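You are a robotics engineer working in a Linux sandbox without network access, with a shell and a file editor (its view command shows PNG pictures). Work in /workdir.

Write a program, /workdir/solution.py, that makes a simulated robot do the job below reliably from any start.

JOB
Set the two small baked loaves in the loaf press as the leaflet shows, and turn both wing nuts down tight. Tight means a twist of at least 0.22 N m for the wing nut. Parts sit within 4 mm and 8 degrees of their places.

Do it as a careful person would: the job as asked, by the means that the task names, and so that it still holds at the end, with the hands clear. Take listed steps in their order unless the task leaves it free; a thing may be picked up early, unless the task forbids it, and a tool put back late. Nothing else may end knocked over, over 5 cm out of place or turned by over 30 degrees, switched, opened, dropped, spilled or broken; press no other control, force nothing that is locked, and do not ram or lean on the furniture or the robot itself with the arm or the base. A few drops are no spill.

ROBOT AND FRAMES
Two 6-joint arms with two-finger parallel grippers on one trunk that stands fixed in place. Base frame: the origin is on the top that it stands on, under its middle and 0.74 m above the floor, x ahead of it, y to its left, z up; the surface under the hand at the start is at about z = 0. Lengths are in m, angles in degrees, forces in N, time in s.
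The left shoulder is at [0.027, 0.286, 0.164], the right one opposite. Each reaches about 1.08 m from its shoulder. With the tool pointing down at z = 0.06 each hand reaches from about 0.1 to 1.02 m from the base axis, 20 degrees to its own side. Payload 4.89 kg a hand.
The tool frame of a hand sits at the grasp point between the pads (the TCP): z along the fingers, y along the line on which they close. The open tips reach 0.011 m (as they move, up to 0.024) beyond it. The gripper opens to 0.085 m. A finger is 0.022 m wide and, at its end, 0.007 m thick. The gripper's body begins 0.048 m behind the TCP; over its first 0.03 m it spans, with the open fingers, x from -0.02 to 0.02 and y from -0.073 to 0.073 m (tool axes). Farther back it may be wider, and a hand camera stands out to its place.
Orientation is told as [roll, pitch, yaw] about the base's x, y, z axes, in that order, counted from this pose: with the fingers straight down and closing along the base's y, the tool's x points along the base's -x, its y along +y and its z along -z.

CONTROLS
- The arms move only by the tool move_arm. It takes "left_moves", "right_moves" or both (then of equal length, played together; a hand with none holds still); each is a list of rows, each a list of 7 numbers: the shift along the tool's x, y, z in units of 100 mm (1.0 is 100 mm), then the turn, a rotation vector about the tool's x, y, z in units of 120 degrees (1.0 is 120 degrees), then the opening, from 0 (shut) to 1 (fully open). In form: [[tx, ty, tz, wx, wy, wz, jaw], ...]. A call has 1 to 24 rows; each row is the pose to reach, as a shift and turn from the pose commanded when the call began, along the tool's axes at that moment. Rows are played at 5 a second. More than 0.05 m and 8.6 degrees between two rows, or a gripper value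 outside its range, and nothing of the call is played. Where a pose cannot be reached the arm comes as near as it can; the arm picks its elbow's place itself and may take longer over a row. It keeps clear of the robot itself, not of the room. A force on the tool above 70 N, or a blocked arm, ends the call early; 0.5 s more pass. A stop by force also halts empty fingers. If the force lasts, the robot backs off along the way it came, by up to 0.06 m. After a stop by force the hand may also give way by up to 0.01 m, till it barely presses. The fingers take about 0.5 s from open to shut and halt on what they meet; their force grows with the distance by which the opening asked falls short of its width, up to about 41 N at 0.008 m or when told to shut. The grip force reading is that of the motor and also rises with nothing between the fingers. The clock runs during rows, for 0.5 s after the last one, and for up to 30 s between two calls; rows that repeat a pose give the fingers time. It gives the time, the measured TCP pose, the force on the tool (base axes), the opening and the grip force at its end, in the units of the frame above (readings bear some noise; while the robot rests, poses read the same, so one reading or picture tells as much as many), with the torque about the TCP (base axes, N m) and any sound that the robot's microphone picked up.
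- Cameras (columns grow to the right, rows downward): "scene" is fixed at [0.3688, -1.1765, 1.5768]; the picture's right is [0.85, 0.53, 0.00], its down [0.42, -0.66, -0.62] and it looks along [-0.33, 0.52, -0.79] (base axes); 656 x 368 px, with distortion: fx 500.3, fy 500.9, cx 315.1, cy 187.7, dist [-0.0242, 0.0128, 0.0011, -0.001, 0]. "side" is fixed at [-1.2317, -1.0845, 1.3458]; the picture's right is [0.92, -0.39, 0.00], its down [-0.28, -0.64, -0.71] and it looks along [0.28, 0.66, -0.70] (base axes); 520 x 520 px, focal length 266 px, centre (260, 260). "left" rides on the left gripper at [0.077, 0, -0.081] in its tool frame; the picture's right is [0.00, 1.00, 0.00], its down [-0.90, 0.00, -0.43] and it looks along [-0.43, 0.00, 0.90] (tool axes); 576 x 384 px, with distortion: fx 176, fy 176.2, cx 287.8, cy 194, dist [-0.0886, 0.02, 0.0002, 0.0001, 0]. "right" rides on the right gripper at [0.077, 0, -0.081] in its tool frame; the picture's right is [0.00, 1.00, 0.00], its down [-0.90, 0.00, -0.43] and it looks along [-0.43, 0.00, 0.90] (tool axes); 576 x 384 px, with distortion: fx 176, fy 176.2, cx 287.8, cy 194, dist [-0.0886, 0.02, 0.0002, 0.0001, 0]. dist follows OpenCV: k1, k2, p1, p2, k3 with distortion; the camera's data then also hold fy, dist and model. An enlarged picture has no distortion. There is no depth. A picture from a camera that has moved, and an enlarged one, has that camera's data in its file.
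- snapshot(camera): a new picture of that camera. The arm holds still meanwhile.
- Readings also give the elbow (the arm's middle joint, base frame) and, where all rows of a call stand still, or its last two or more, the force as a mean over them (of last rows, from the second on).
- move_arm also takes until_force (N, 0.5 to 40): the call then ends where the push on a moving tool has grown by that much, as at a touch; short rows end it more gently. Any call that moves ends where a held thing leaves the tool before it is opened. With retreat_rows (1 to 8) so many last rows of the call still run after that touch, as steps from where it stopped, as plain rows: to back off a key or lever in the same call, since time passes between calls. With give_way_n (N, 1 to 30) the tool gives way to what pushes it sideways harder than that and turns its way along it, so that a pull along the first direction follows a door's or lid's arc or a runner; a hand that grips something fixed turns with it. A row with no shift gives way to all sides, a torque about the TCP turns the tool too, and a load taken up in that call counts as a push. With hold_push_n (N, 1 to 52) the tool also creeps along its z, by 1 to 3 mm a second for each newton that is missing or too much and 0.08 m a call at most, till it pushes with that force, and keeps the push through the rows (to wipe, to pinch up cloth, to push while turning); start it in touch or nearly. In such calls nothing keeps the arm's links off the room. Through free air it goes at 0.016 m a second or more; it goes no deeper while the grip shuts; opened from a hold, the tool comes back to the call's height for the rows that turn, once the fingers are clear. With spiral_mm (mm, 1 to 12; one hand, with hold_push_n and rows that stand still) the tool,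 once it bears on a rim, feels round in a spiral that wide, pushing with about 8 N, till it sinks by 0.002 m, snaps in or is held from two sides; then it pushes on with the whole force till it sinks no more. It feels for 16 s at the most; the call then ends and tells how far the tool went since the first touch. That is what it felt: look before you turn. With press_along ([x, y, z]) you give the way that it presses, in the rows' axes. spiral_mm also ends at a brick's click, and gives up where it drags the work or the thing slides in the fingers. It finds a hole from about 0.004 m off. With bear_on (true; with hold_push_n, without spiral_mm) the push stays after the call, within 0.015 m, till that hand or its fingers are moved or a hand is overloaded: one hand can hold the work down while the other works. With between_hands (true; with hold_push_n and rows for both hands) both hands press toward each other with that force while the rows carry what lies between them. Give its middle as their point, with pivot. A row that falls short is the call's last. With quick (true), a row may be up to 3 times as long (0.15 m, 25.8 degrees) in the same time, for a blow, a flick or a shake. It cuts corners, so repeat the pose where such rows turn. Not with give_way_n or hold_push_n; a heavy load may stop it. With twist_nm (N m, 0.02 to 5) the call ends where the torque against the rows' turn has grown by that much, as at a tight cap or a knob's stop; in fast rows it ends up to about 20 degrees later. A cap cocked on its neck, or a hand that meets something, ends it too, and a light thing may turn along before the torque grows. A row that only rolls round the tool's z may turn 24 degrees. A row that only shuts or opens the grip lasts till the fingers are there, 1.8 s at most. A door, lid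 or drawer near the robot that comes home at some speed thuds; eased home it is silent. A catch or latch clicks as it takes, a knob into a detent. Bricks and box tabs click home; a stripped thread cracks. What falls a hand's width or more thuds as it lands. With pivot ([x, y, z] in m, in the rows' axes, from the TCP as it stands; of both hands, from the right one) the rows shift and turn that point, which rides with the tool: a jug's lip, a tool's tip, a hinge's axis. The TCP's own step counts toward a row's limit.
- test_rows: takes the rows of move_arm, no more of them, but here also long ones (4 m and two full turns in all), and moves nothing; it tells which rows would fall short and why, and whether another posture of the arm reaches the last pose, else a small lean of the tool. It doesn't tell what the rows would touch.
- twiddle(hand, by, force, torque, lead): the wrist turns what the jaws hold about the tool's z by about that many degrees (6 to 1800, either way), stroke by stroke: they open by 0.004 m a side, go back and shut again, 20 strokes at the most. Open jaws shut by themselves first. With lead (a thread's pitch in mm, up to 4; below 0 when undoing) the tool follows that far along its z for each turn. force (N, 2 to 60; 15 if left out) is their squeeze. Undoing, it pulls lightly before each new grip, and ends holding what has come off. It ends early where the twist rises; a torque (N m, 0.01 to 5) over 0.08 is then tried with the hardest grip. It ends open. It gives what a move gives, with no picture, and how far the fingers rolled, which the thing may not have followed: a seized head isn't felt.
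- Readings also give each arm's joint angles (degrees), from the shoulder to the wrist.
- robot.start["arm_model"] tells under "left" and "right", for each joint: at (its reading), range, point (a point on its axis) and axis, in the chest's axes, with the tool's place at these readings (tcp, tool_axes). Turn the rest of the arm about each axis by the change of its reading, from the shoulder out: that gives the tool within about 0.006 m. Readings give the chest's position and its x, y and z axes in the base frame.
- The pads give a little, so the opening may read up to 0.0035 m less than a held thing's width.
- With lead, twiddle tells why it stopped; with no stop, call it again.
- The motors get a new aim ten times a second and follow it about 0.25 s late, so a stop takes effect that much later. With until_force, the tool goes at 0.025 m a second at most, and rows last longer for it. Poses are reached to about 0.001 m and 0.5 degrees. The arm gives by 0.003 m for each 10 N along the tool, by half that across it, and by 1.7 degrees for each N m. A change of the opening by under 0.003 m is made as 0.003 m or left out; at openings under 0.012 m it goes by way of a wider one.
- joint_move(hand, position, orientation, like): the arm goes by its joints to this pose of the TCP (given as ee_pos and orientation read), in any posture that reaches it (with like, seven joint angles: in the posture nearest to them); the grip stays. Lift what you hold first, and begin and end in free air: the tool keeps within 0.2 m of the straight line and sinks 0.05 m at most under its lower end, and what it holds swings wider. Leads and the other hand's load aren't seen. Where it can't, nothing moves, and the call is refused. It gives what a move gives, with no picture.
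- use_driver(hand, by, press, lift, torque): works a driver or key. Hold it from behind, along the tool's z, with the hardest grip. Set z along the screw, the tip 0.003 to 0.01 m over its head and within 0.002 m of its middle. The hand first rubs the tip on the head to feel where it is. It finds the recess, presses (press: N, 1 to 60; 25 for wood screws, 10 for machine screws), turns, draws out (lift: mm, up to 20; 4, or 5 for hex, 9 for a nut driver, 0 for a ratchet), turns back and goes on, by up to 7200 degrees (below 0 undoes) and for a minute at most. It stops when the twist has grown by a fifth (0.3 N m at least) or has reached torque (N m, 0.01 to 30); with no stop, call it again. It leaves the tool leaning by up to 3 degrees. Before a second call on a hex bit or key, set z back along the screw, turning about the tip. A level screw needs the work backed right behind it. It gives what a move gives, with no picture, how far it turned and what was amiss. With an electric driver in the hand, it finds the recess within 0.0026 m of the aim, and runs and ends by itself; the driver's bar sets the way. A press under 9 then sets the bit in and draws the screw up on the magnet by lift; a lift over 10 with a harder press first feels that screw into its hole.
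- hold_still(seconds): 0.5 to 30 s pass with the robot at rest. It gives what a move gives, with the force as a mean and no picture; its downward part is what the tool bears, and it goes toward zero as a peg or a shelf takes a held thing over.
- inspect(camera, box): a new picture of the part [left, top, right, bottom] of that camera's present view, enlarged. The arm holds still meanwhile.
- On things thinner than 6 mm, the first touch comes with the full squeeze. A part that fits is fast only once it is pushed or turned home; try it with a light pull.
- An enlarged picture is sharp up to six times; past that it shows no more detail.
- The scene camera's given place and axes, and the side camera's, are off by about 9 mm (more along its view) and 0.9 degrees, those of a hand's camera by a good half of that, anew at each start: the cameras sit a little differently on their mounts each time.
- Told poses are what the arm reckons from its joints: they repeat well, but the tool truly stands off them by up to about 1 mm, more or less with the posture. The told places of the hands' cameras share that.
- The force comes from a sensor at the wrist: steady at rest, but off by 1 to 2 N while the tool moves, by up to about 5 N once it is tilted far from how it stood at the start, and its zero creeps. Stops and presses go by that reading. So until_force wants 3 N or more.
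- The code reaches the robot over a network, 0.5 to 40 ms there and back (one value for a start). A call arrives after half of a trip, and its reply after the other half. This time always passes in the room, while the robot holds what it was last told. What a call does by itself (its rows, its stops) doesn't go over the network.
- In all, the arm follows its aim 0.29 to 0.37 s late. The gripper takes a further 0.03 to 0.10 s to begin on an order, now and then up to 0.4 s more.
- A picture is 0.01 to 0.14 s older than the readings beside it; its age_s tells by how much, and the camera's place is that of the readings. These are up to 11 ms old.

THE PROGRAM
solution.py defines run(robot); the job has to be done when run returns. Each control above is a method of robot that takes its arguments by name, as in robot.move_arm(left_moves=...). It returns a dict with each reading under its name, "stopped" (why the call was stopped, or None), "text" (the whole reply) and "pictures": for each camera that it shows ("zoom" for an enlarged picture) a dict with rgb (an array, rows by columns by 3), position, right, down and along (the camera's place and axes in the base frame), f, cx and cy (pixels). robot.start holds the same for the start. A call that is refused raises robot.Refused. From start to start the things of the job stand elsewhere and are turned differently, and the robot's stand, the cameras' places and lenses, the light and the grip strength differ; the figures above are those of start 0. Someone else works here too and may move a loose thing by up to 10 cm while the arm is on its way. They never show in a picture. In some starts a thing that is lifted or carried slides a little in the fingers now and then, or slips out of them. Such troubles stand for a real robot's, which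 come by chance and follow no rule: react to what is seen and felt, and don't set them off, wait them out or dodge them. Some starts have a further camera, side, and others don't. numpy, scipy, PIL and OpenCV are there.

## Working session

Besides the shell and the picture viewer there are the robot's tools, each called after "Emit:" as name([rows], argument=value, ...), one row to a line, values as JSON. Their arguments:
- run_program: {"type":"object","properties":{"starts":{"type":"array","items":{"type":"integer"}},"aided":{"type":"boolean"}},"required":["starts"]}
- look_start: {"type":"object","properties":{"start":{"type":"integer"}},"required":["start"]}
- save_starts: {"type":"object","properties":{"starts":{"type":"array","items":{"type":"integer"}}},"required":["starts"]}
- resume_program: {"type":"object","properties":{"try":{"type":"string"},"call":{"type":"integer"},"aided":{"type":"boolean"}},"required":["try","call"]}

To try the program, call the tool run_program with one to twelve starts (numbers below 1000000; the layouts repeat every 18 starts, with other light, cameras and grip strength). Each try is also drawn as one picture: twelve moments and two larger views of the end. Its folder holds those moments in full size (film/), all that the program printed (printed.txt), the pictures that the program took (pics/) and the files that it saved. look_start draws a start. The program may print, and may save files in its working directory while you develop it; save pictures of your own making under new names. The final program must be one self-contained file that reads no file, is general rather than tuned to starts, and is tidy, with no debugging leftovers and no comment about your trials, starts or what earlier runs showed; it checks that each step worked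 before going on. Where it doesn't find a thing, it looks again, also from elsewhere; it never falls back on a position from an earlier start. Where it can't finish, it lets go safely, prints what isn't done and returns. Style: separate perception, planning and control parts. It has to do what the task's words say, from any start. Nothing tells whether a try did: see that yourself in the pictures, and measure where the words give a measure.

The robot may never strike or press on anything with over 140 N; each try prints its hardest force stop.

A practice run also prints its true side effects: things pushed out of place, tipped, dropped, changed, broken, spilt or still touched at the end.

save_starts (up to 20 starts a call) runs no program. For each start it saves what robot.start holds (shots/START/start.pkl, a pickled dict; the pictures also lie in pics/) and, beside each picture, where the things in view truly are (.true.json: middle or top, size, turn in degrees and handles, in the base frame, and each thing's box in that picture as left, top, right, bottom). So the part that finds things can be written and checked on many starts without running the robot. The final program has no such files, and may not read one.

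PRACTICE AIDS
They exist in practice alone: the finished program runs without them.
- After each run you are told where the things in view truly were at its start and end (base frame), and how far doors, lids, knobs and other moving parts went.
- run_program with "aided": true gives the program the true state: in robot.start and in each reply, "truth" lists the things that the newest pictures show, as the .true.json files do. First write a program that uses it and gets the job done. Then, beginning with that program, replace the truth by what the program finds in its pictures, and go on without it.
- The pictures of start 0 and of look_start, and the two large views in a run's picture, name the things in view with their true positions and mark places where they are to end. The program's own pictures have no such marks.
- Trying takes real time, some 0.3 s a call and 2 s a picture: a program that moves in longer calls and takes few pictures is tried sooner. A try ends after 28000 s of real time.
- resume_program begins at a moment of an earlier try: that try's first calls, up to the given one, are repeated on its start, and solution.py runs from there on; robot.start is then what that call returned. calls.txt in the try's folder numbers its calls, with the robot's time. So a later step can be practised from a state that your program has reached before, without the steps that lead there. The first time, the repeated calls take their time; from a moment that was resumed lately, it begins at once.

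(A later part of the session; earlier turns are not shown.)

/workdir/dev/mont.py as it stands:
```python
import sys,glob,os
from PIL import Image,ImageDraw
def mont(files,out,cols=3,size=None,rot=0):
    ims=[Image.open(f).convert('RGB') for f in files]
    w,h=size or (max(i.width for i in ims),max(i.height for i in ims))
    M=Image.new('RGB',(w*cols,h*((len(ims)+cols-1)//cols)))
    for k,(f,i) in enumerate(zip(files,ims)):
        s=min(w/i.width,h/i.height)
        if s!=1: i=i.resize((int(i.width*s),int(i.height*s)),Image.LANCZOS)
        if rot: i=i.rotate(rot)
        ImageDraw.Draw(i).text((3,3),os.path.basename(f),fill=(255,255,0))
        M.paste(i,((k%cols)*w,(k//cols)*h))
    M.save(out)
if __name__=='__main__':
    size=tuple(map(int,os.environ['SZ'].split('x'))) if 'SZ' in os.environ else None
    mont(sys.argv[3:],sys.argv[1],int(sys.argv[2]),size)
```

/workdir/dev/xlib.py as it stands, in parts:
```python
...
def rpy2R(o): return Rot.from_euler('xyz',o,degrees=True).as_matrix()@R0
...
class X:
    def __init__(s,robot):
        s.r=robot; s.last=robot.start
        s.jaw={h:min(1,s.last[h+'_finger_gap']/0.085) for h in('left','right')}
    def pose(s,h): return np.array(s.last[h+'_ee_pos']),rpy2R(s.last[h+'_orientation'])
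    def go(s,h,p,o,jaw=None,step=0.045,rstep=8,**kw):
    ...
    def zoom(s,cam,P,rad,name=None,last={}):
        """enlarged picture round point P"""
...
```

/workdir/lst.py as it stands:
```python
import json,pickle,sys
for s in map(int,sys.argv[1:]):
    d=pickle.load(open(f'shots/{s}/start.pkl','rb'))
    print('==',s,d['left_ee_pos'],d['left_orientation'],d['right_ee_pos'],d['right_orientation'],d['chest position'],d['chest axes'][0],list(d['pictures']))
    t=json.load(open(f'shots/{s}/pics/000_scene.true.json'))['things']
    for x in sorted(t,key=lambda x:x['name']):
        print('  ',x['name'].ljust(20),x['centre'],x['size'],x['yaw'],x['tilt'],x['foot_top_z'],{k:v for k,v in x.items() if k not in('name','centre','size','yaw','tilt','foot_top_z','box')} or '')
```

```bash
cd /workdir
cat > dev/rec.py <<'E'
class Recorder:
    """dev only: logs every call and reply to log.pkl (pictures as PNG bytes)"""
    def __init__(s,robot):
        s._r=robot; s.start=robot.start; s.Refused=robot.Refused; s.f=open('log.pkl','wb'); s.tag=None; s.n=0
        s._put('start',{},robot.start)
    def _put(s,name,kw,r):
        import pickle,cv2
        q={k:v for k,v in r.items() if k!='pictures'}
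        q['pictures']={c:{**{k:v for k,v in p.items() if k!='rgb'},'png':cv2.imencode('.png',p['rgb'])[1].tobytes()} for c,p in r.get('pictures',{}).items()}
        pickle.dump(dict(name=name,kw=kw,reply=q,tag=s.tag,n=s.n),s.f); s.f.flush(); s.n+=1
    def __getattr__(s,name):
        def call(**kw):
            r=getattr(s._r,name)(**kw); s._put(name,kw,r); return r
        return call
E
cat > dev/e3.py <<'E'
def run(robot):
    robot=Recorder(robot); x=X(robot)
    def at(h,p,o):
        x.go(h,p,o); x.last=robot.hold_still(seconds=0.6); print('   settled',x.last[h+'_ee_pos'],x.last[h+'_orientation'])
    def look(h,P,rad,tag):
        robot.tag=tag; r=x.zoom(h,P,rad,tag); return r
    def over(h,P,yaw,pitch=0,d=0.1,side=0):
        R=rpy2R([0,pitch,yaw]); at(h,np.array(P)-R[:,2]*d+R[:,1]*side,[0,pitch,yaw])
    x.go('right',[0.35,-0.5,0.33],[0,0,0])
    x.go('left',[0.4,0.1,0.3],[0,0,0])
    bar=np.array([0.297,-0.005,0.026]); base=np.array([0.195,-0.005,0.024])
    hole=bar+[0,0.126,0]
    # calibration views of the bar and the base
    for p,o in (([0.33,-0.005,0.22],[0,0,0]),([0.33,0.09,0.22],[0,0,0]),([0.33,-0.10,0.22],[0,0,0]),([0.25,-0.005,0.22],[0,0,0]),([0.33,-0.005,0.33],[0,0,0]),([0.33,-0.005,0.22],[0,20,0]),
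                ([0.28,-0.005,0.24],[0,0,80]),([0.28,-0.005,0.24],[0,0,130]),([0.28,-0.005,0.24],[0,0,0]),([0.28,-0.005,0.24],[0,0,-90]),([0.25,-0.005,0.24],[0,0,-170]),([0.28,-0.005,0.24],[0,0,-90]),([0.30,-0.005,0.24],[20,0,0]),([0.30,-0.005,0.24],[-20,0,0])):
        at('left',p,o)
        r=look('left',(bar+base)/2,0.125,'cal')
    print(r['text'],list(r))
    at('left',[0.33,-0.005,0.22],[0,0,0])
    for b in ([170,210,290,290],[290,210,410,290],[180,200,400,346]):
        robot.tag='finger'; robot.inspect(camera='left',box=b)
    # posts from the side
    st=base+[0,0.126,0]
    at('left',[0.33,0.12,0.22],[0,0,-90]); at('left',[0.33,0.12,0.22],[0,0,-175])
    at('left',[0.27,0.12,0.17],[0,-25,-175])
    look('left',st+[0,0,0.105],0.03,'stud'); look('left',st+[0,0,0.06],0.08,'post'); look('left',st+[0,-0.06,0.0],0.04,'ridge')
    at('left',[0.27,0.16,0.17],[0,-25,-175])
    look('left',st+[0,0,0.105],0.03,'stud'); look('left',st+[0,0,0.06],0.08,'post'); look('left',st+[0,-0.06,0.0],0.04,'ridge')
    at('left',[0.30,0.12,0.22],[0,0,-90])
    at('left',[0.33,0.12,0.22],[0,0,0])
    for P,rad,tag in (([0.37,0.015,0.023],0.025,'nut'),([0.37,0.08,0.023],0.02,'washer'),(hole,0.03,'hole'),([0.373,-0.16,0.025],0.05,'plate'),([0.406,0.327,0.04],0.065,'mould')):
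        for yaw,pitch,side in ((0,0,0),(0,0,0.06),(60,0,0),(0,-20,0),(-50,0,0)):
            over('left',P,yaw,pitch,0.09,side); look('left',P,rad,tag)
    at('left',[0.36,0.3,0.2],[0,0,0])
    at('left',[0.36,0.3,0.2],[0,0,130]); look('left',[0.152,0.334,0.027],0.03,'spacer')
    at('left',[0.3,0.25,0.15],[0,0,130]); look('left',[0.152,0.334,0.027],0.03,'spacer')
    at('left',[0.36,0.3,0.25],[0,0,0])
    at('left',[0.35,0.05,0.22],[0,0,0])
    x.go('right',[0.35,-0.3,0.3],[0,0,0]); at('right',[0.35,-0.22,0.3],[0,-45,90]);
    look('right',[0.33,0.05,0.31],0.13,'gripper')
    at('left',[0.35,0.05,0.22],[0,0,90]);look('right',[0.33,0.05,0.31],0.13,'gripper')
    x.go('left',[0.35,0.05,0.22],[0,0,90],jaw=0.4);look('right',[0.35,0.05,0.26],0.08,'gripper')
    x.go('left',[0.35,0.4,0.3],[0,0,0],jaw=1)
    at('right',[0.35,-0.3,0.3],[0,0,0])
    P=[0.35,-0.326,0.035]
    for yaw,pitch,side in ((64,0,0),(64,0,0.06),(64,-25,0),(-26,0,0),(-26,-25,0)):
        over('right',P,yaw,pitch,0.09,side); look('right',P,0.055,'loaf')
    # small corrections
    for d in (0.0003,0.0003,-0.0003,-0.0003,0.001,-0.001):
        p,R=x.pose('right'); at('right',p+[d,d,d],R)
E
cat dev/xlib.py dev/rec.py dev/e3.py > solution.py
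```

```text
(no output)
```

Emit:
run_program(starts=[7], aided=true)

```text
start 7: the program ran to its end; ended at 219 s after 193 calls; force stops 0; side effects: none; picture: runs/004_start7/film.png
truly, at the start (base frame, m): press base middle [0.195, -0.005, 0.08], turned -90.0 degrees; press bar middle [0.297, -0.005, 0.019], turned -90.0 degrees; press mould middle [0.406, 0.327, 0.039], turned 90.0 degrees; small baked loaf middle [0.35, -0.326, 0.032], turned 64.0 degrees; pressing plate middle [0.373, -0.16, 0.027], turned -90.0 degrees; wooden spacer middle [0.152, 0.334, 0.027], turned -136.0 degrees; black washer middle [0.37, 0.135, 0.022], turned -90.0 degrees; press mould middle [0.258, 0.228, 0.039], turned -66.0 degrees; small baked loaf middle [0.145, -0.243, 0.032], turned 137.0 degrees; pressing plate middle [0.462, -0.289, 0.021], turned -144.0 degrees; wooden spacer middle [0.093, 0.092, 0.02], turned -85.0 degrees; black washer middle [0.37, 0.08, 0.022], turned -90.0 degrees; wing nut middle [0.37, 0.015, 0.023], turned -90.0 degrees; wing nut middle [0.37, -0.061, 0.023], turned -90.0 degrees; loaf press leaflet middle [0.525, -0.005, 0.133], turned -90.0 degrees; green board middle [0.265, -0.005, 0.013], turned -90.0 degrees
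truly, at the end (base frame, m): press base middle [0.195, -0.005, 0.08], turned -90.0 degrees; press bar middle [0.297, -0.005, 0.019], turned -90.0 degrees; press mould middle [0.406, 0.327, 0.039], turned 90.0 degrees; small baked loaf middle [0.35, -0.326, 0.032], turned 64.0 degrees; pressing plate middle [0.373, -0.16, 0.027], turned -90.0 degrees; wooden spacer middle [0.152, 0.334, 0.027], turned -136.0 degrees; black washer middle [0.37, 0.135, 0.022], turned -90.0 degrees; press mould middle [0.258, 0.228, 0.039], turned -66.0 degrees; small baked loaf middle [0.145, -0.243, 0.032], turned 137.0 degrees; pressing plate middle [0.462, -0.289, 0.021], turned -144.0 degrees; wooden spacer middle [0.093, 0.092, 0.02], turned -85.0 degrees; black washer middle [0.37, 0.08, 0.022], turned -90.0 degrees; wing nut middle [0.37, 0.015, 0.023], turned -90.0 degrees; wing nut middle [0.37, -0.061, 0.023], turned -90.0 degrees; red napkin middle [0.256, 0.485, 0.021], its own corners [[0.215, 0.505, 0.001], [0.241, 0.385, 0.003], [0.231, 0.545, 0.03], [0.266, 0.573, 0.001]], 20% lying open; green board middle [0.265, -0.005, 0.013], turned -90.0 degrees
42] [-0.3, -0.1, 63.9]
zoom loaf [np.float64(154.94328800941412), np.float64(139.09405378890315), np.float64(309.6950672668089), np.float64(242.26190662716633)] 3.53 times; it has an f, cx and cy of its own 621.0
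go right [ 0.3333 -0.3602  0.1166] -> [0.3335, -0.36, 0.117] [-0.1, -24.8, 64.2] None F [-0.1, 0.0, -0.2] gap 0.0852 t 199.4 [] 0.63
   settled [0.3334, -0.3601, 0.1169] [-0.1, -24.7, 64.1]
zoom loaf [np.float64(211.02665082243936), np.float64(139.22812984143806), np.float64(365.14245786392894), np.float64(241.97200120243113)] 3.64 times; it has an f, cx and cy of its own 641.3
go right [ 0.35  -0.326  0.125] -> [0.3504, -0.3261, 0.1254] [-0.1, 0.1, -26.2] None F [-0.2, -0.6, 0.4] gap 0.0852 t 203.7 [] 1.16
   settled [0.3504, -0.326, 0.1255] [0.0, 0.0, -26.1]
zoom loaf [np.float64(210.73650453096963), np.float64(138.62124096953482), np.float64(364.87898156057173), np.float64(241.3828923226029)] 3.64 times; it has an f, cx and cy of its own 641.4
go right [ 0.3158 -0.3093  0.1166] -> [0.3155, -0.3094, 0.1167] [0.2, -24.8, -26.1] None F [0.5, -1.2, 0.5] gap 0.0852 t 206.3 [] 0.54
   settled [0.3156, -0.3094, 0.1167] [0.2, -24.8, -26.0]
zoom loaf [np.float64(210.7753032094053), np.float64(139.4035892752134), np.float64(364.88110877141827), np.float64(242.140792983222)] 3.64 times; it has an f, cx and cy of its own 641.3
go right [ 0.3159 -0.3091  0.117 ] -> [0.3156, -0.3094, 0.1167] [0.2, -24.8, -26.0] None F [0.6, -1.2, 0.4] gap 0.0852 t 208.3 [] 0.37
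   settled [0.3156, -0.3094, 0.1167] [0.2, -24.8, -26.0]
go right [ 0.3159 -0.3091  0.117 ] -> [0.3156, -0.3094, 0.1167] [0.2, -24.8, -26.0] None F [0.5, -1.4, 0.6] gap 0.0852 t 210.3 [] 0.32
   settled [0.3156, -0.3094, 0.1167] [0.2, -24.8, -26.0]
go right [ 0.3153 -0.3097  0.1164] -> [0.3156, -0.3094, 0.1167] [0.2, -24.8, -26.0] None F [0.7, -1.4, 0.6] gap 0.0852 t 212.3 [] 0.31
   settled [0.3156, -0.3094, 0.1167] [0.2, -24.8, -26.0]
go right [ 0.3153 -0.3097  0.1164] -> [0.3156, -0.3094, 0.1167] [0.2, -24.8, -26.0] None F [0.7, -1.4, 0.7] gap 0.0852 t 214.3 [] 0.35
   settled [0.3156, -0.3094, 0.1167] [0.2, -24.8, -26.0]
go right [ 0.3166 -0.3084  0.1177] -> [0.3169, -0.3086, 0.1177] [0.2, -24.8, -26.0] None F [0.4, -1.3, 0.7] gap 0.0852 t 216.4 [] 0.7
   settled [0.3169, -0.3086, 0.1176] [0.2, -24.8, -26.0]
go right [ 0.3159 -0.3096  0.1166] -> [0.3158, -0.3094, 0.1167] [0.2, -24.8, -26.0] None F [0.6, -1.2, 1.0] gap 0.0852 t 218.4 [] 0.33
   settled [0.3158, -0.3094, 0.1167] [0.2, -24.8, -26.0]
```

```bash
cd /workdir; cat > dev/logs.py <<'E'
import pickle,cv2,numpy as np,glob
def load(run):
    path=glob.glob(f'/workdir/runs/{int(run):03d}_*/log.pkl')[0] if str(run).isdigit() else run
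    f=open(path,'rb'); out=[]
    while True:
        try: out.append(pickle.load(f))
        except (EOFError,pickle.UnpicklingError): return out
def pic(e,cam='zoom'):
    p=dict(e['reply']['pictures'][cam]); p['rgb']=cv2.imdecode(np.frombuffer(p['png'],np.uint8),1); return p
def sheet(ims,out,cols=3,size=(576,384),labels=None):
    from PIL import Image
    w,h=size; M=np.zeros((h*((len(ims)+cols-1)//cols),w*cols,3),np.uint8)
    for k,i in enumerate(ims):
        s=min(w/i.shape[1],h/i.shape[0]); i=cv2.resize(i,(int(i.shape[1]*s),int(i.shape[0]*s)),interpolation=cv2.INTER_AREA if s<1 else cv2.INTER_CUBIC)
        if labels: cv2.putText(i,str(labels[k]),(3,13),0,0.45,(255,255,0),1,cv2.LINE_AA)
        M[(k//cols)*h:(k//cols)*h+i.shape[0],(k%cols)*w:(k%cols)*w+i.shape[1]]=i
    Image.fromarray(M).save(out)
E
cat > /tmp/c.py <<'E'
import sys; sys.path.insert(0,'dev')
from xlib import *; from logs import *
np.set_printoptions(precision=4,suppress=True,linewidth=200)
L=load(4)
I=[e for e in L if e['name']=='inspect']
print(list(I[0]['reply']))
prev=None
for e in L:
    if e['name'] in('move_arm','hold_still'): prev=e['reply']
    if e['name']=='inspect' and e['tag']=='cal':
        c=e['reply']['pictures']['zoom']; R=rpy2R(prev['left_orientation']); p=np.array(prev['left_ee_pos'])
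        print(p,prev['left_orientation'],R.T@(c['position']-p),R.T@c['along'],R.T@c['right'])
sel=[e for e in I if e['tag'] in('finger','stud','post','ridge','gripper')]
sheet([pic(e)['rgb'] for e in sel],'/tmp/a.png',3,labels=[(e['n'],e['tag']) for e in sel])
E
python3 /tmp/c.py
```

```text
['stopped', 'text', '1.95 times; it has an f, cx and cy of its own', 'truth', 'pictures']
[ 0.3297 -0.0056  0.2204] [0.1, 0.1, 0.0] [ 0.0764  0.0015 -0.0819] [-0.4305 -0.0006  0.9026] [-0.0001  1.      0.0005]
[0.3293 0.0899 0.2198] [0.1, 0.0, 0.0] [ 0.0763  0.0008 -0.0821] [-0.4287 -0.0005  0.9034] [0.     1.     0.0006]
[ 0.3305 -0.0999  0.2198] [0.1, 0.1, 0.0] [ 0.0764  0.0014 -0.0819] [-0.4303 -0.0006  0.9028] [0.     1.     0.0005]
[ 0.2501 -0.005   0.2205] [0.1, 0.1, 0.0] [ 0.0764  0.0012 -0.0818] [-0.4302 -0.0003  0.9028] [0.0004 1.     0.0004]
[ 0.33   -0.0045  0.3298] [-0.4, 0.1, 0.0] [ 0.0764  0.0012 -0.0818] [-0.4299 -0.0002  0.9029] [-0.0006  1.      0.    ]
[ 0.33   -0.0051  0.2199] [-0.1, 19.8, -0.1] [ 0.0766  0.0013 -0.0821] [-0.4297  0.0001  0.903 ] [-0.0007  1.     -0.0006]
[ 0.2804 -0.0048  0.2402] [0.2, 0.0, 80.0] [ 0.0756 -0.0002 -0.0818] [-0.4298 -0.0002  0.9029] [-0.0011  1.0001 -0.0003]
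[ 0.2817 -0.0036  0.2398] [-0.1, -0.1, 129.4] [ 0.0766 -0.0009 -0.0821] [-0.4311  0.0014  0.9023] [ 0.0005  1.     -0.0013]
[ 0.2782 -0.0058  0.2399] [-0.1, -0.1, 0.7] [ 0.0763  0.0009 -0.0817] [-0.4302 -0.0005  0.9027] [0.0004 1.     0.0007]
[ 0.2794 -0.0054  0.2402] [0.2, 0.0, -90.0] [ 0.0783  0.0006 -0.0819] [-0.4311 -0.0013  0.9023] [0.0001 1.     0.0015]
[ 0.2503 -0.0049  0.2401] [-0.3, -0.3, -170.2] [ 0.0775 -0.0013 -0.0819] [-0.4309  0.0011  0.9024] [ 0.0003  1.     -0.001 ]
[ 0.2803 -0.0052  0.24  ] [0.1, -0.2, -89.7] [ 0.0783  0.0005 -0.0823] [-0.4309 -0.0017  0.9025] [-0.0006  1.      0.0016]
[ 0.2998 -0.0051  0.2402] [20.0, 0.0, 0.1] [ 0.0764  0.0012 -0.0814] [-0.4293 -0.0011  0.9031] [-0.0017  1.      0.0003]
[ 0.3    -0.0048  0.2398] [-20.0, 0.1, -0.2] [ 0.0767  0.0011 -0.0824] [-0.4298 -0.0008  0.903 ] [-0.0007  1.      0.0005]
```

View /tmp/a.png

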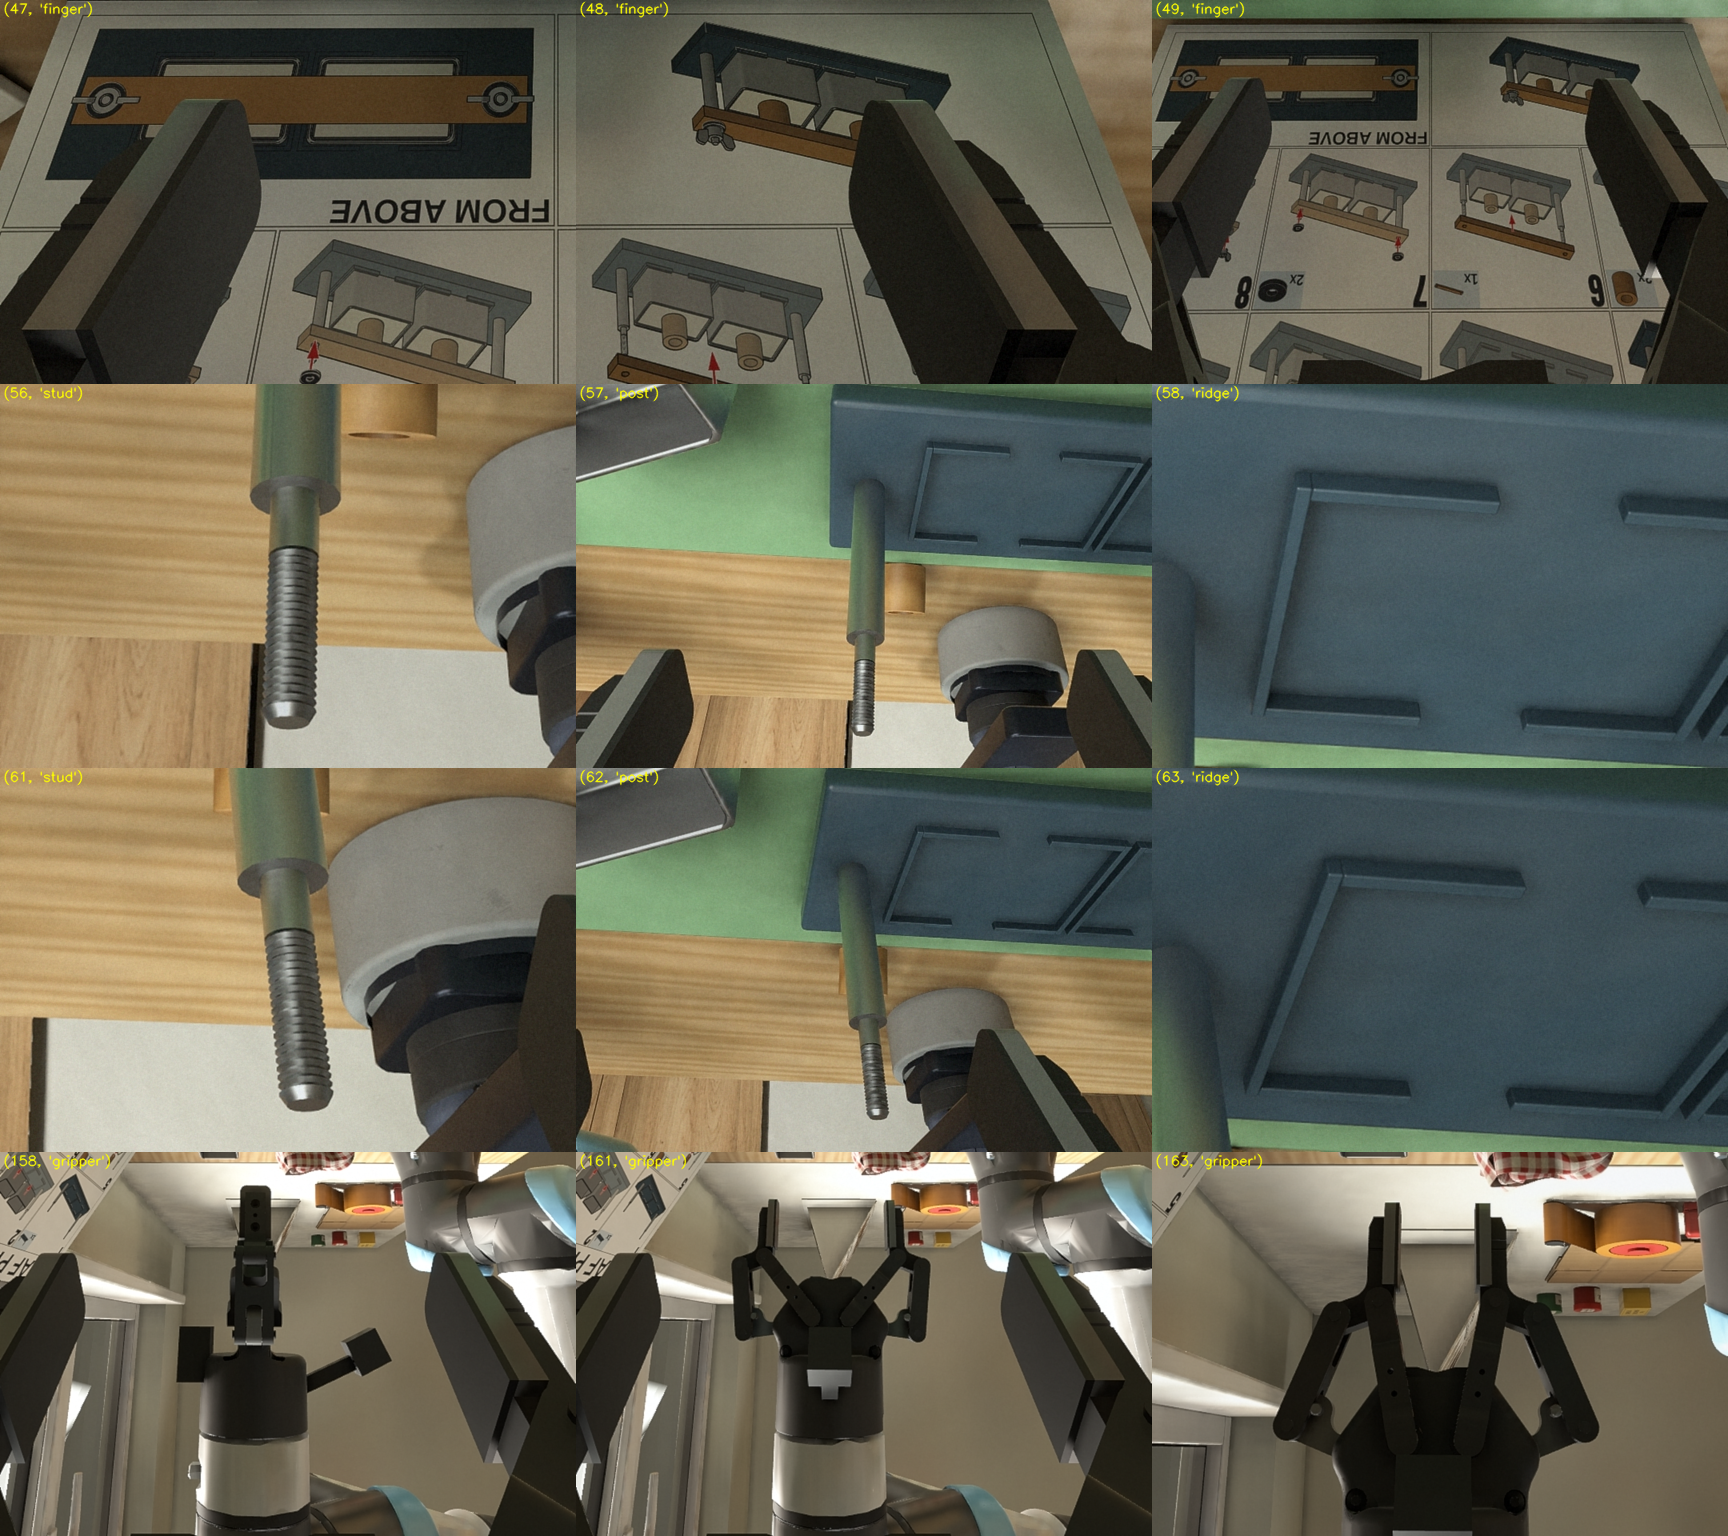

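```bash
mkdir -p /workdir/src; cd /workdir; cat > src/a_geometry.py <<'E'
import itertools
from dataclasses import dataclass, field

import cv2
import numpy as np
from scipy import ndimage
from scipy.spatial import ConvexHull
from scipy.spatial.transform import Rotation

# ======================================================================================
# Geometry. Poses are 4 x 4 matrices, lengths are in metres and angles in degrees.
# ======================================================================================

MM = 0.001
EX, EY, EZ = np.eye(3)
HANDS = ("left", "right")


def unit(v):
    v = np.asarray(v, float)
    return v / np.maximum(np.linalg.norm(v, axis=-1, keepdims=True), 1e-12)


def pose(rotation=None, position=(0, 0, 0)):
    T = np.eye(4)
    if rotation is not None:
        T[:3, :3] = rotation
    T[:3, 3] = position
    return T


def shift(x=0.0, y=0.0, z=0.0):
    return pose(None, (x, y, z))


def spin(vector):
    """Rotation matrix of a rotation vector in radians."""
    return cv2.Rodrigues(np.asarray(vector, float))[0]


def turn(axis, degrees):
    return pose(spin(unit(axis) * np.radians(degrees)))


def rotation_vector(R):
    return Rotation.from_matrix(R[:3, :3]).as_rotvec()


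def inverse(T):
    return pose(T[:3, :3].T, -T[:3, :3].T @ T[:3, 3])


def transform(T, points):
    return np.asarray(points) @ T[:3, :3].T + T[:3, 3]


def moved(T, offset):
    return pose(T[:3, :3], T[:3, 3] + offset)


def nudged(T, step):
    """The pose shifted by step[:3] and turned about its own origin by step[3:] (radians)."""
    return pose(spin(step[3:]) @ T[:3, :3], T[:3, 3] + step[:3])


def difference(A, B):
    """The step that nudges pose B onto pose A."""
    return np.r_[A[:3, 3] - B[:3, 3], rotation_vector(A[:3, :3] @ B[:3, :3].T)]


def distance(A, B):
    return np.linalg.norm(A[:3, 3] - B[:3, 3])


def angle(a, b):
    return np.degrees(np.arccos(np.clip(unit(a) @ unit(b), -1, 1)))


def turn_between(A, B):
    return np.degrees(np.linalg.norm(difference(A, B)[3:]))


def aligning(a, b):
    """The smallest rotation that takes direction a to direction b."""
    axis = np.cross(unit(a), unit(b))
    if np.linalg.norm(axis) < 1e-9:
        axis = np.cross(a, EX + 0.3 * EY)
    return turn(axis, angle(a, b))


def heading(direction):
    return np.degrees(np.arctan2(direction[1], direction[0]))
E
cat > src/b_edges.py <<'E'


# ======================================================================================
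# Perception: pictures, and fitting a known shape to their edges
# ======================================================================================

class Shape:
    """A rigid thing as a union of convex solids, with sample points along its edges."""

    def __init__(self, spacing):
        self.spacing = spacing
        self.solids = []
        self.corners = np.zeros((0, 3))
        self.samples = np.zeros((0, 15))  # point, tangent, two face normals, crease, rounding, solid

    def add_edge(self, a, b, normal_1, normal_2, crease=True, rounding=0.0, solid=-1):
        count = max(1, round(np.linalg.norm(b - a) / self.spacing))
        rest = np.r_[unit(b - a), normal_1, normal_2, crease, rounding, solid]
        points = a + (b - a) * ((np.arange(count) + 0.5) / count)[:, None]
        self.samples = np.vstack([self.samples, np.c_[points, np.tile(rest, (count, 1))]])

    def add_solid(self, corners, rounding=0.0, creases=True, edges=True):
        """Adds the hull of the corners, grown by the rounding radius."""
        corners = np.asarray(corners, float)
        hull = ConvexHull(corners)
        normals = hull.equations[:, :3]
        for i, neighbours in enumerate(hull.neighbors if edges else ()):
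            for j in neighbours[neighbours > i]:
                bend = angle(normals[i], normals[j])
                if bend > 0.5:
                    a, b = corners[np.intersect1d(hull.simplices[i], hull.simplices[j])]
                    self.add_edge(a, b, normals[i], normals[j], creases and bend > 35, rounding, len(self.solids))
        self.solids.append(np.unique(np.round(hull.equations - [0, 0, 0, 0.7 * rounding], 6), axis=0))
        self.corners = np.vstack([self.corners, corners + rounding * unit(corners - corners.mean(0))])
        return self

    def add_loop(self, points, normal):
        """Adds a closed line drawn on a face, such as the mouth of a hole."""
        for a, b in zip(points, np.roll(points, -1, 0)):
            self.add_edge(a, b, normal, normal)
        return self

    def outline(self, eye, self_hiding=True):
        """Points and tangents of the edges seen from the eye, all in the shape's frame."""
        s = self.samples
        sight = eye - s[:, :3]
        front_1, front_2 = (s[:, 6:9] * sight).sum(1) > 0, (s[:, 9:12] * sight).sum(1) > 0
        seen = (front_1 != front_2) | (front_1 & front_2 & (s[:, 12] > 0))
        s, sight, rim = s[seen], sight[seen], (front_1 != front_2)[seen]
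        outward = unit(s[:, 6:9] + s[:, 9:12])
        across = unit(np.cross(s[:, 3:6], sight))
        across *= np.sign((across * outward).sum(1))[:, None]
        points = s[:, :3] + s[:, 13:14] * np.where(rim[:, None], across, outward)
        if self_hiding and len(self.solids) > 1:
            free = ~self.hides(eye, points, own=s[:, 14])
            points, s = points[free], s[free]
        return points, s[:, 3:6]

    def hides(self, eye, points, margin=-0.2 * MM, own=None):
        """Which of the points the solids hide from the eye."""
        hidden = np.zeros(len(points), bool)
        for index, planes in enumerate(self.solids):
            outside = planes[:, :3] @ eye + planes[:, 3] - margin
            rate = (points - eye) @ planes[:, :3].T
            with np.errstate(divide="ignore", invalid="ignore"):
                crossing = -outside / rate
            enter = np.where(rate < 0, crossing, 0).max(1)
            leave = np.where(rate >= 0, crossing, 1).min(1)
            hit = np.maximum(enter, 0) < np.minimum(leave, 1)
            hidden |= hit if own is None else hit & (own != index)
        return hidden


class View:
    """An undistorted picture, with the camera's pose and the things known to block its sight."""

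    def __init__(self, rgb, f, centre, camera, blockers=()):
        self.rgb, self.f, self.centre = rgb, f, np.array(centre)
        self.camera, self.blockers = camera, list(blockers)
        self.size = np.array(rgb.shape[1::-1])
        self._blurred = {}

    @property
    def eye(self):
        return self.camera[:3, 3]

    def project(self, points):
        """Pixel places and depths of points of the base frame."""
        local = (np.asarray(points) - self.eye) @ self.camera[:3, :3]
        depth = np.maximum(local[..., 2], 1e-3)
        return self.centre + self.f * local[..., :2] / depth[..., None], depth

    def covers(self, pixels, border=3):
        return ((pixels >= border) & (pixels < self.size - 1 - border)).all(-1)

    def sees(self, points):
        seen = self.covers(self.project(points)[0])
        for shape, T in self.blockers:
            back = inverse(T)
            seen[seen] = ~shape.hides(transform(back, self.eye), transform(back, points[seen]), 0.5 * MM)
        return seen

    def log_image(self, blur):
        """The logarithm of the colours, in which edges are as strong in shade as in light."""
        blur = 0.8 * 1.5 ** max(0, round(np.log(max(blur, 0.1) / 0.8) / np.log(1.5)))
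        if blur not in self._blurred:
            self._blurred[blur] = np.log(cv2.GaussianBlur(self.rgb.astype(np.float32), (0, 0), blur) + 20)
        return self._blurred[blur]

    def image_normals(self, points, tangents):
        pixels, depth = self.project(points)
        along = unit(self.project(points + tangents * 1e-4)[0] - pixels)
        return pixels, depth, np.stack([-along[..., 1], along[..., 0]], -1)


def sample(image, pixels):
    pixels = pixels.astype(np.float32)
    return cv2.remap(image, pixels[..., 0], pixels[..., 1], cv2.INTER_LINEAR, borderMode=cv2.BORDER_REPLICATE)


class EdgeMatch:
    """For each visible edge point of a shape, the strongest picture edges across it."""
    KEPT = 4
    HALF_STRENGTH = 0.06

    def __init__(self, view, shape, T, reach):
        local, tangents = shape.outline(transform(inverse(T), view.eye))
        points = transform(T, local)
        seen = view.sees(points)
        self.view, self.local, self.possible = view, local[seen], len(local)
        self.count = len(self.local)
        if self.count == 0:
            return
        self.pixels, depth, self.normals = view.image_normals(points[seen], tangents[seen] @ T[:3, :3].T)
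        self.scale = depth / view.f
        span = max(reach / np.median(self.scale), 4.0)
        step = max(0.75, span / 16)
        offsets = np.arange(-round(span / step) - 2, round(span / step) + 3) * step
        image = view.log_image(step)
        line = self.pixels[:, None] + offsets[:, None] * self.normals[:, None]
        along = (self.normals[:, ::-1] * [1, -1])[:, None] * max(1.5, 1.5 * step)
        profile = sum(sample(image, line + k * along) for k in (-1, 0, 1)) / 3
        slope = profile[:, 2:] - profile[:, :-2]
        grey = slope.mean(2, keepdims=True)
        strength = np.sqrt(grey[..., 0] ** 2 + 3 * ((slope - grey) ** 2).sum(2))
        before, peak, after = strength[:, :-2], strength[:, 1:-1], strength[:, 2:]
        height = peak - 0.7 * np.percentile(strength, 35, axis=1)[:, None]
        height = np.where((peak > before) & (peak >= after), np.maximum(height, 0), 0)
        place = offsets[2:-2] + step * 0.5 * (before - after) / np.minimum(before - 2 * peak + after, -1e-9)
        best = np.argsort(-height, 1)[:, :self.KEPT]
        height = np.take_along_axis(height, best, 1)
        self.places = np.where(height > 0, np.take_along_axis(place, best, 1), 0)
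        self.weights = height ** 2 / (height ** 2 + self.HALF_STRENGTH ** 2) * np.sqrt(height / (height[:, :1] + 1e-9))

    def pull(self, T, width):
        """Per point: the gap to the likeliest edge in metres, its weight, and the way to close it."""
        points = transform(T, self.local)
        pixels, _ = self.view.project(points)
        gaps = (self.places - ((pixels - self.pixels) * self.normals).sum(1)[:, None]) * self.scale[:, None]
        width = np.maximum(width, 0.8 * self.scale)[:, None]
        likely = self.weights * np.exp(-0.5 * (gaps / width) ** 2)
        total = likely.sum(1) + 1e-12
        lean = ((pixels - self.view.centre) * self.normals).sum(1) / self.view.f
        way = np.c_[self.normals, -lean] @ self.view.camera[:3, :3].T
        return points, (likely * gaps).sum(1) / total, total / (total + 0.15), way, likely.max(1)


@dataclass
class Fit:
    pose: np.ndarray
    score: float  # share of the visible edge points that lie on a picture edge
    seen: float   # share of the edge points that are in sight


EDGE_NOISE = 0.5 * MM


def belief(shift_spread, turn_spread, axes=None):
    """Weights that hold a fit near its guess; the spreads count along the given axes."""
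    axes = np.eye(3) if axes is None else axes[:3, :3]
    weights = np.zeros((6, 6))
    weights[:3, :3] = axes @ np.diag(np.ones(3) / np.square(shift_spread)) @ axes.T
    weights[3:, 3:] = axes @ np.diag(np.ones(3) / np.radians(turn_spread) ** 2) @ axes.T
    return weights


def fit_shape(shape, guess, views, reach=4 * MM, hold=None, finest=0.35 * MM):
    """Refines a pose, coarse to fine, until the shape's edges lie on the pictures' edges."""
    hold = belief(0.02, 20) if hold is None else hold
    T, width = guess, reach / 2
    for last in itertools.count():
        matches = [EdgeMatch(view, shape, T, 2.5 * width + 0.5 * MM) for view in views]
        possible = sum(m.possible for m in matches)
        matches = [m for m in matches if m.count]
        if sum(m.count for m in matches) < 8:
            return Fit(T, 0.0, 0.0)
        for _ in range(4):
            normal, right = hold.copy(), hold @ difference(guess, T)
            for match in matches:
                points, gaps, weights, way, _ = match.pull(T, width)
                rows = np.c_[way, np.cross(points - T[:3, 3], way)]
                weighted = rows.T * weights / max(EDGE_NOISE, 0.5 * width) ** 2
                normal += weighted @ rows
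                right += weighted @ gaps
            T = nudged(T, np.linalg.solve(normal, right))
        if width <= finest:
            support = np.concatenate([m.pull(T, 1.5 * finest)[4] for m in matches])
            return Fit(T, float(support.mean()), len(support) / possible)
        width = max(finest, width * 0.55)
E
cat > dev/dv.py <<'E'
import sys; sys.path.insert(0,'/workdir/dev')
import glob
for _f in sorted(glob.glob('/workdir/src/[a-z]_*.py')): exec(compile(open(_f).read(),_f,'exec'))
from logs import *
np.set_printoptions(precision=4,suppress=True,linewidth=200)
R0=np.diag([-1.,1,-1])
def rpy2R(o): return Rotation.from_euler('xyz',o,degrees=True).as_matrix()@R0
def told(p):
    u,_,v=np.linalg.svd(np.array([p['right'],p['down'],p['along']]).T); return pose(u@v,p['position'])
def shots(L):
    prev=L[0]['reply']; out=[]
    for e in L:
        if 'left_ee_pos' in e['reply']: prev=e['reply']
        if e['name']=='inspect':
            p=pic(e); h=e['kw']['camera']
            out.append(dict(n=e['n'],tag=e['tag'],hand=h,pic=p,told=told(p),ee=pose(rpy2R(prev[h+'_orientation']),prev[h+'_ee_pos']) if h in('left','right') else None,gap=prev.get(h+'_finger_gap'),truth=e['reply'].get('truth'),box=e['kw']['box']))
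    return out
def draw(view,items,scale=1,crop=None):
    im=cv2.resize(view.rgb,None,fx=scale,fy=scale,interpolation=cv2.INTER_CUBIC)
    for k,(shape,T) in enumerate(items):
        P=transform(T,shape.outline(transform(inverse(T),view.eye))[0]); P=P[view.sees(P)]
        for u in (view.project(P)[0]+0.5)*scale-0.5: cv2.circle(im,tuple(np.round(u*16).astype(int)),12,[(255,0,0),(0,0,255),(255,0,255)][k%3],-1,cv2.LINE_AA,4)
    return im
def ortho(view,T,ext,res=0.1e-3,grid=5):
    """rectify onto plane z=0 of frame T; ext in mm (x0,x1,y0,y1); y up"""
    xs=np.arange(ext[0]*1e-3,ext[1]*1e-3,res); ys=np.arange(ext[3]*1e-3,ext[2]*1e-3,-res)
    X,Y=np.meshgrid(xs,ys); im=sample(view.rgb,view.project(transform(T,np.stack([X,Y,0*X],-1)))[0])
    if grid:
        for x in range(int(np.ceil(ext[0]/grid))*grid,int(ext[1])+1,grid):
            for y in range(int(np.ceil(ext[2]/grid))*grid,int(ext[3])+1,grid):
                u,v=int(round((x-ext[0])*1e-3/res)),int(round((ext[3]-y)*1e-3/res)); cv2.drawMarker(im,(u,v),(255,0,0),0,5)
                if y==int(np.ceil(ext[2]/grid))*grid: cv2.putText(im,str(x),(u-8,im.shape[0]-4),0,0.35,(255,255,0),1,cv2.LINE_AA)
                if x==int(np.ceil(ext[0]/grid))*grid: cv2.putText(im,str(y),(1,v+4),0,0.35,(255,255,0),1,cv2.LINE_AA)
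    return im
E
cat > src/c_shapes.py <<'E'


def block(length, width, bottom, top, x=0.0, y=0.0, inset=0.0):
    """Corners of a box given in millimetres."""
    dx, dy = length / 2 - inset, width / 2 - inset
    return MM * np.array(list(itertools.product((x - dx, x + dx), (y - dy, y + dy), (bottom + inset, top - inset))))


def ring(diameter, z, x=0.0, sides=32):
    """Points of a level circle given in millimetres."""
    a = np.arange(sides) * 2 * np.pi / sides
    return MM * np.c_[x + diameter / 2 * np.cos(a), diameter / 2 * np.sin(a), np.full(sides, z)]


def drum(diameter, bottom, top, x=0.0):
    return np.vstack([ring(diameter, bottom, x), ring(diameter, top, x)])
E
cat > /tmp/c.py <<'E'
exec(open('/workdir/dev/dv.py').read())
from scipy.optimize import least_squares
S=[s for s in shots(load(4)) if s['tag'] in('cal','hole')]
t=np.radians(25.5)
MOUNT=pose(np.array([[0,1,0],[-np.cos(t),0,-np.sin(t)],[-np.sin(t),0,np.cos(t)]]).T,[0.077,0,-0.081])
def bar(h=126,d=9,L=284,W=32):
    s=Shape(4*MM).add_solid(block(L,W,0,14,inset=0.3),0.3*MM)
    for x in(-h,h): s.add_loop(ring(d,14,x,16),EZ)
    return s
B=bar()
T0=pose(turn(EZ,-90)[:3,:3],[0.297,-0.005,0.012])
for mode in('told','ee'):
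    def cam(s,c):
        C=s['told']
        if mode=='ee':
            R=C[:3,:3]@MOUNT[:3,:3].T; C=pose(R,s['ee'][:3,3])@MOUNT
        return C@nudged(np.eye(4),c)
    c=np.zeros(6); T=T0
    for width in(6,4,2,1,0.5,0.4,0.4):
        V=[View(s['pic']['rgb'],s['pic']['f'],(s['pic']['cx'],s['pic']['cy']),cam(s,c)) for s in S]
        M=[EdgeMatch(v,B,T,(2.5*width+.5)*MM) for v in V]
        for it in range(4):
            N=np.eye(12)*1; b=np.zeros(12); res=[]
            for s,m in zip(S,M):
                if not m.count: continue
                m.view.camera=C=cam(s,c)
                P,g,w,way,_=m.pull(T,width*MM)
                J=np.c_[way,np.cross(P-T[:3,3],way),-way@C[:3,:3],-np.cross(P-C[:3,3],way)@C[:3,:3]]
                N+=J.T*w@J*1e6; b+=J.T*w@g*1e6; res.append(np.sqrt((w*g*g).sum()/w.sum())*1e3)
            x=np.linalg.solve(N,b); T=nudged(T,x[:6]); c=c+x[6:]
    print(mode,'cam',c[:3]*1e3,np.degrees(c[3:]),'bar',difference(T,T0)[:3]*1e3,np.degrees(difference(T,T0)[3:]),np.round(res,2))
    for s,v in zip(S,V):
        f=fit_shape(B,T,[v],2*MM,belief([.01,.01,.0001],[.01,.01,5])); d=difference(f.pose,T); print('  ',s['n'],np.round(d[:3]*1e3,2),np.round(np.degrees(d[5]),2),round(f.score,2),end=';')
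    print()
sheet([draw(v,[(B,T)]) for v in (V[0],V[6],V[10],V[14],V[15],V[16])],'/tmp/a.png')
E
python3 /tmp/c.py
```

```text
told cam [ 1.0466 -2.3557  4.2579] [-0.2403  0.2562 -0.1422] bar [0.724  0.5733 0.0888] [-0.1624 -2.7693 -0.0128] [0.45 0.43 0.4  0.28 0.3  0.29 0.27 0.57 0.29 0.37 0.55 0.31 0.39 0.33 0.27 0.27 0.34 0.24 0.26]
   5 [ 0.23  0.38 -0.03] 0.01 0.79;   8 [-0.02 -0.57 -0.08] 0.0 0.78;   11 [ 0.05  0.36 -0.08] 0.02 0.78;   14 [0.07 0.13 0.  ] 0.04 0.86;   17 [ 0.01 -0.05 -0.03] -0.01 0.86;   20 [-0.03 -0.01  0.03] -0.02 0.84;   23 [ 0.14 -0.03 -0.03] 0.03 0.9;   26 [-0.19 -0.36  0.01] -0.07 0.63;   29 [-0.08 -0.11 -0.01] 0.03 0.81;   32 [0.24 0.23 0.06] -0.01 0.87;   35 [-0.08 -0.05  0.01] 0.02 0.6;   38 [-0.12  0.12  0.06] -0.02 0.87;   41 [-0.22 -0.03 -0.03] -0.02 0.71;   44 [-0.2   0.06  0.01] 0.02 0.76;   100 [-0.28  0.13 -0.  ] -0.19 0.78;   103 [-0.11 -0.31 -0.  ] -0.16 0.81;   106 [0.23 0.48 0.01] 0.1 0.71;   109 [-0.07  0.17  0.  ] -0.52 0.4;   112 [-0.24 -0.07  0.01] -0.14 0.74;
ee cam [ 0.762  -2.0863  3.8204] [-0.25    0.3025 -0.1477] bar [ 0.3393 -0.6428 -0.236 ] [-0.1011 -2.7856  0.0092] [0.41 0.42 0.4  0.28 0.3  0.3  0.25 0.54 0.35 0.31 0.53 0.28 0.32 0.28 0.3  0.34 0.31 0.33 0.26]
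   5 [ 0.16  0.02 -0.04] 0.01 0.79;   8 [-0.04 -0.19 -0.11] 0.01 0.78;   11 [-0.02  0.12 -0.07] 0.03 0.78;   14 [0.07 0.06 0.02] 0.05 0.86;   17 [ 0.03 -0.02 -0.02] -0.01 0.86;   20 [ 0.01 -0.12  0.02] -0.03 0.85;   23 [ 0.07 -0.01 -0.03] 0.04 0.9;   26 [-0.07 -0.22  0.01] -0.07 0.63;   29 [-0.27  0.19  0.01] 0.03 0.81;   32 [0.1  0.06 0.05] -0.01 0.87;   35 [-0.02 -0.11 -0.  ] 0.01 0.6;   38 [-0.07  0.15  0.05] -0.01 0.88;   41 [-0.12  0.04 -0.02] -0.02 0.71;   44 [ 0.05 -0.    0.  ] 0.03 0.76;   100 [-0.17  0.26 -0.  ] -0.18 0.78;   103 [ 0.09 -0.44 -0.  ] -0.14 0.81;   106 [0.13 0.31 0.01] 0.09 0.71;   109 [-0.21  0.43  0.  ] -0.47 0.4;   112 [-0.23  0.01  0.01] -0.12 0.74;
```

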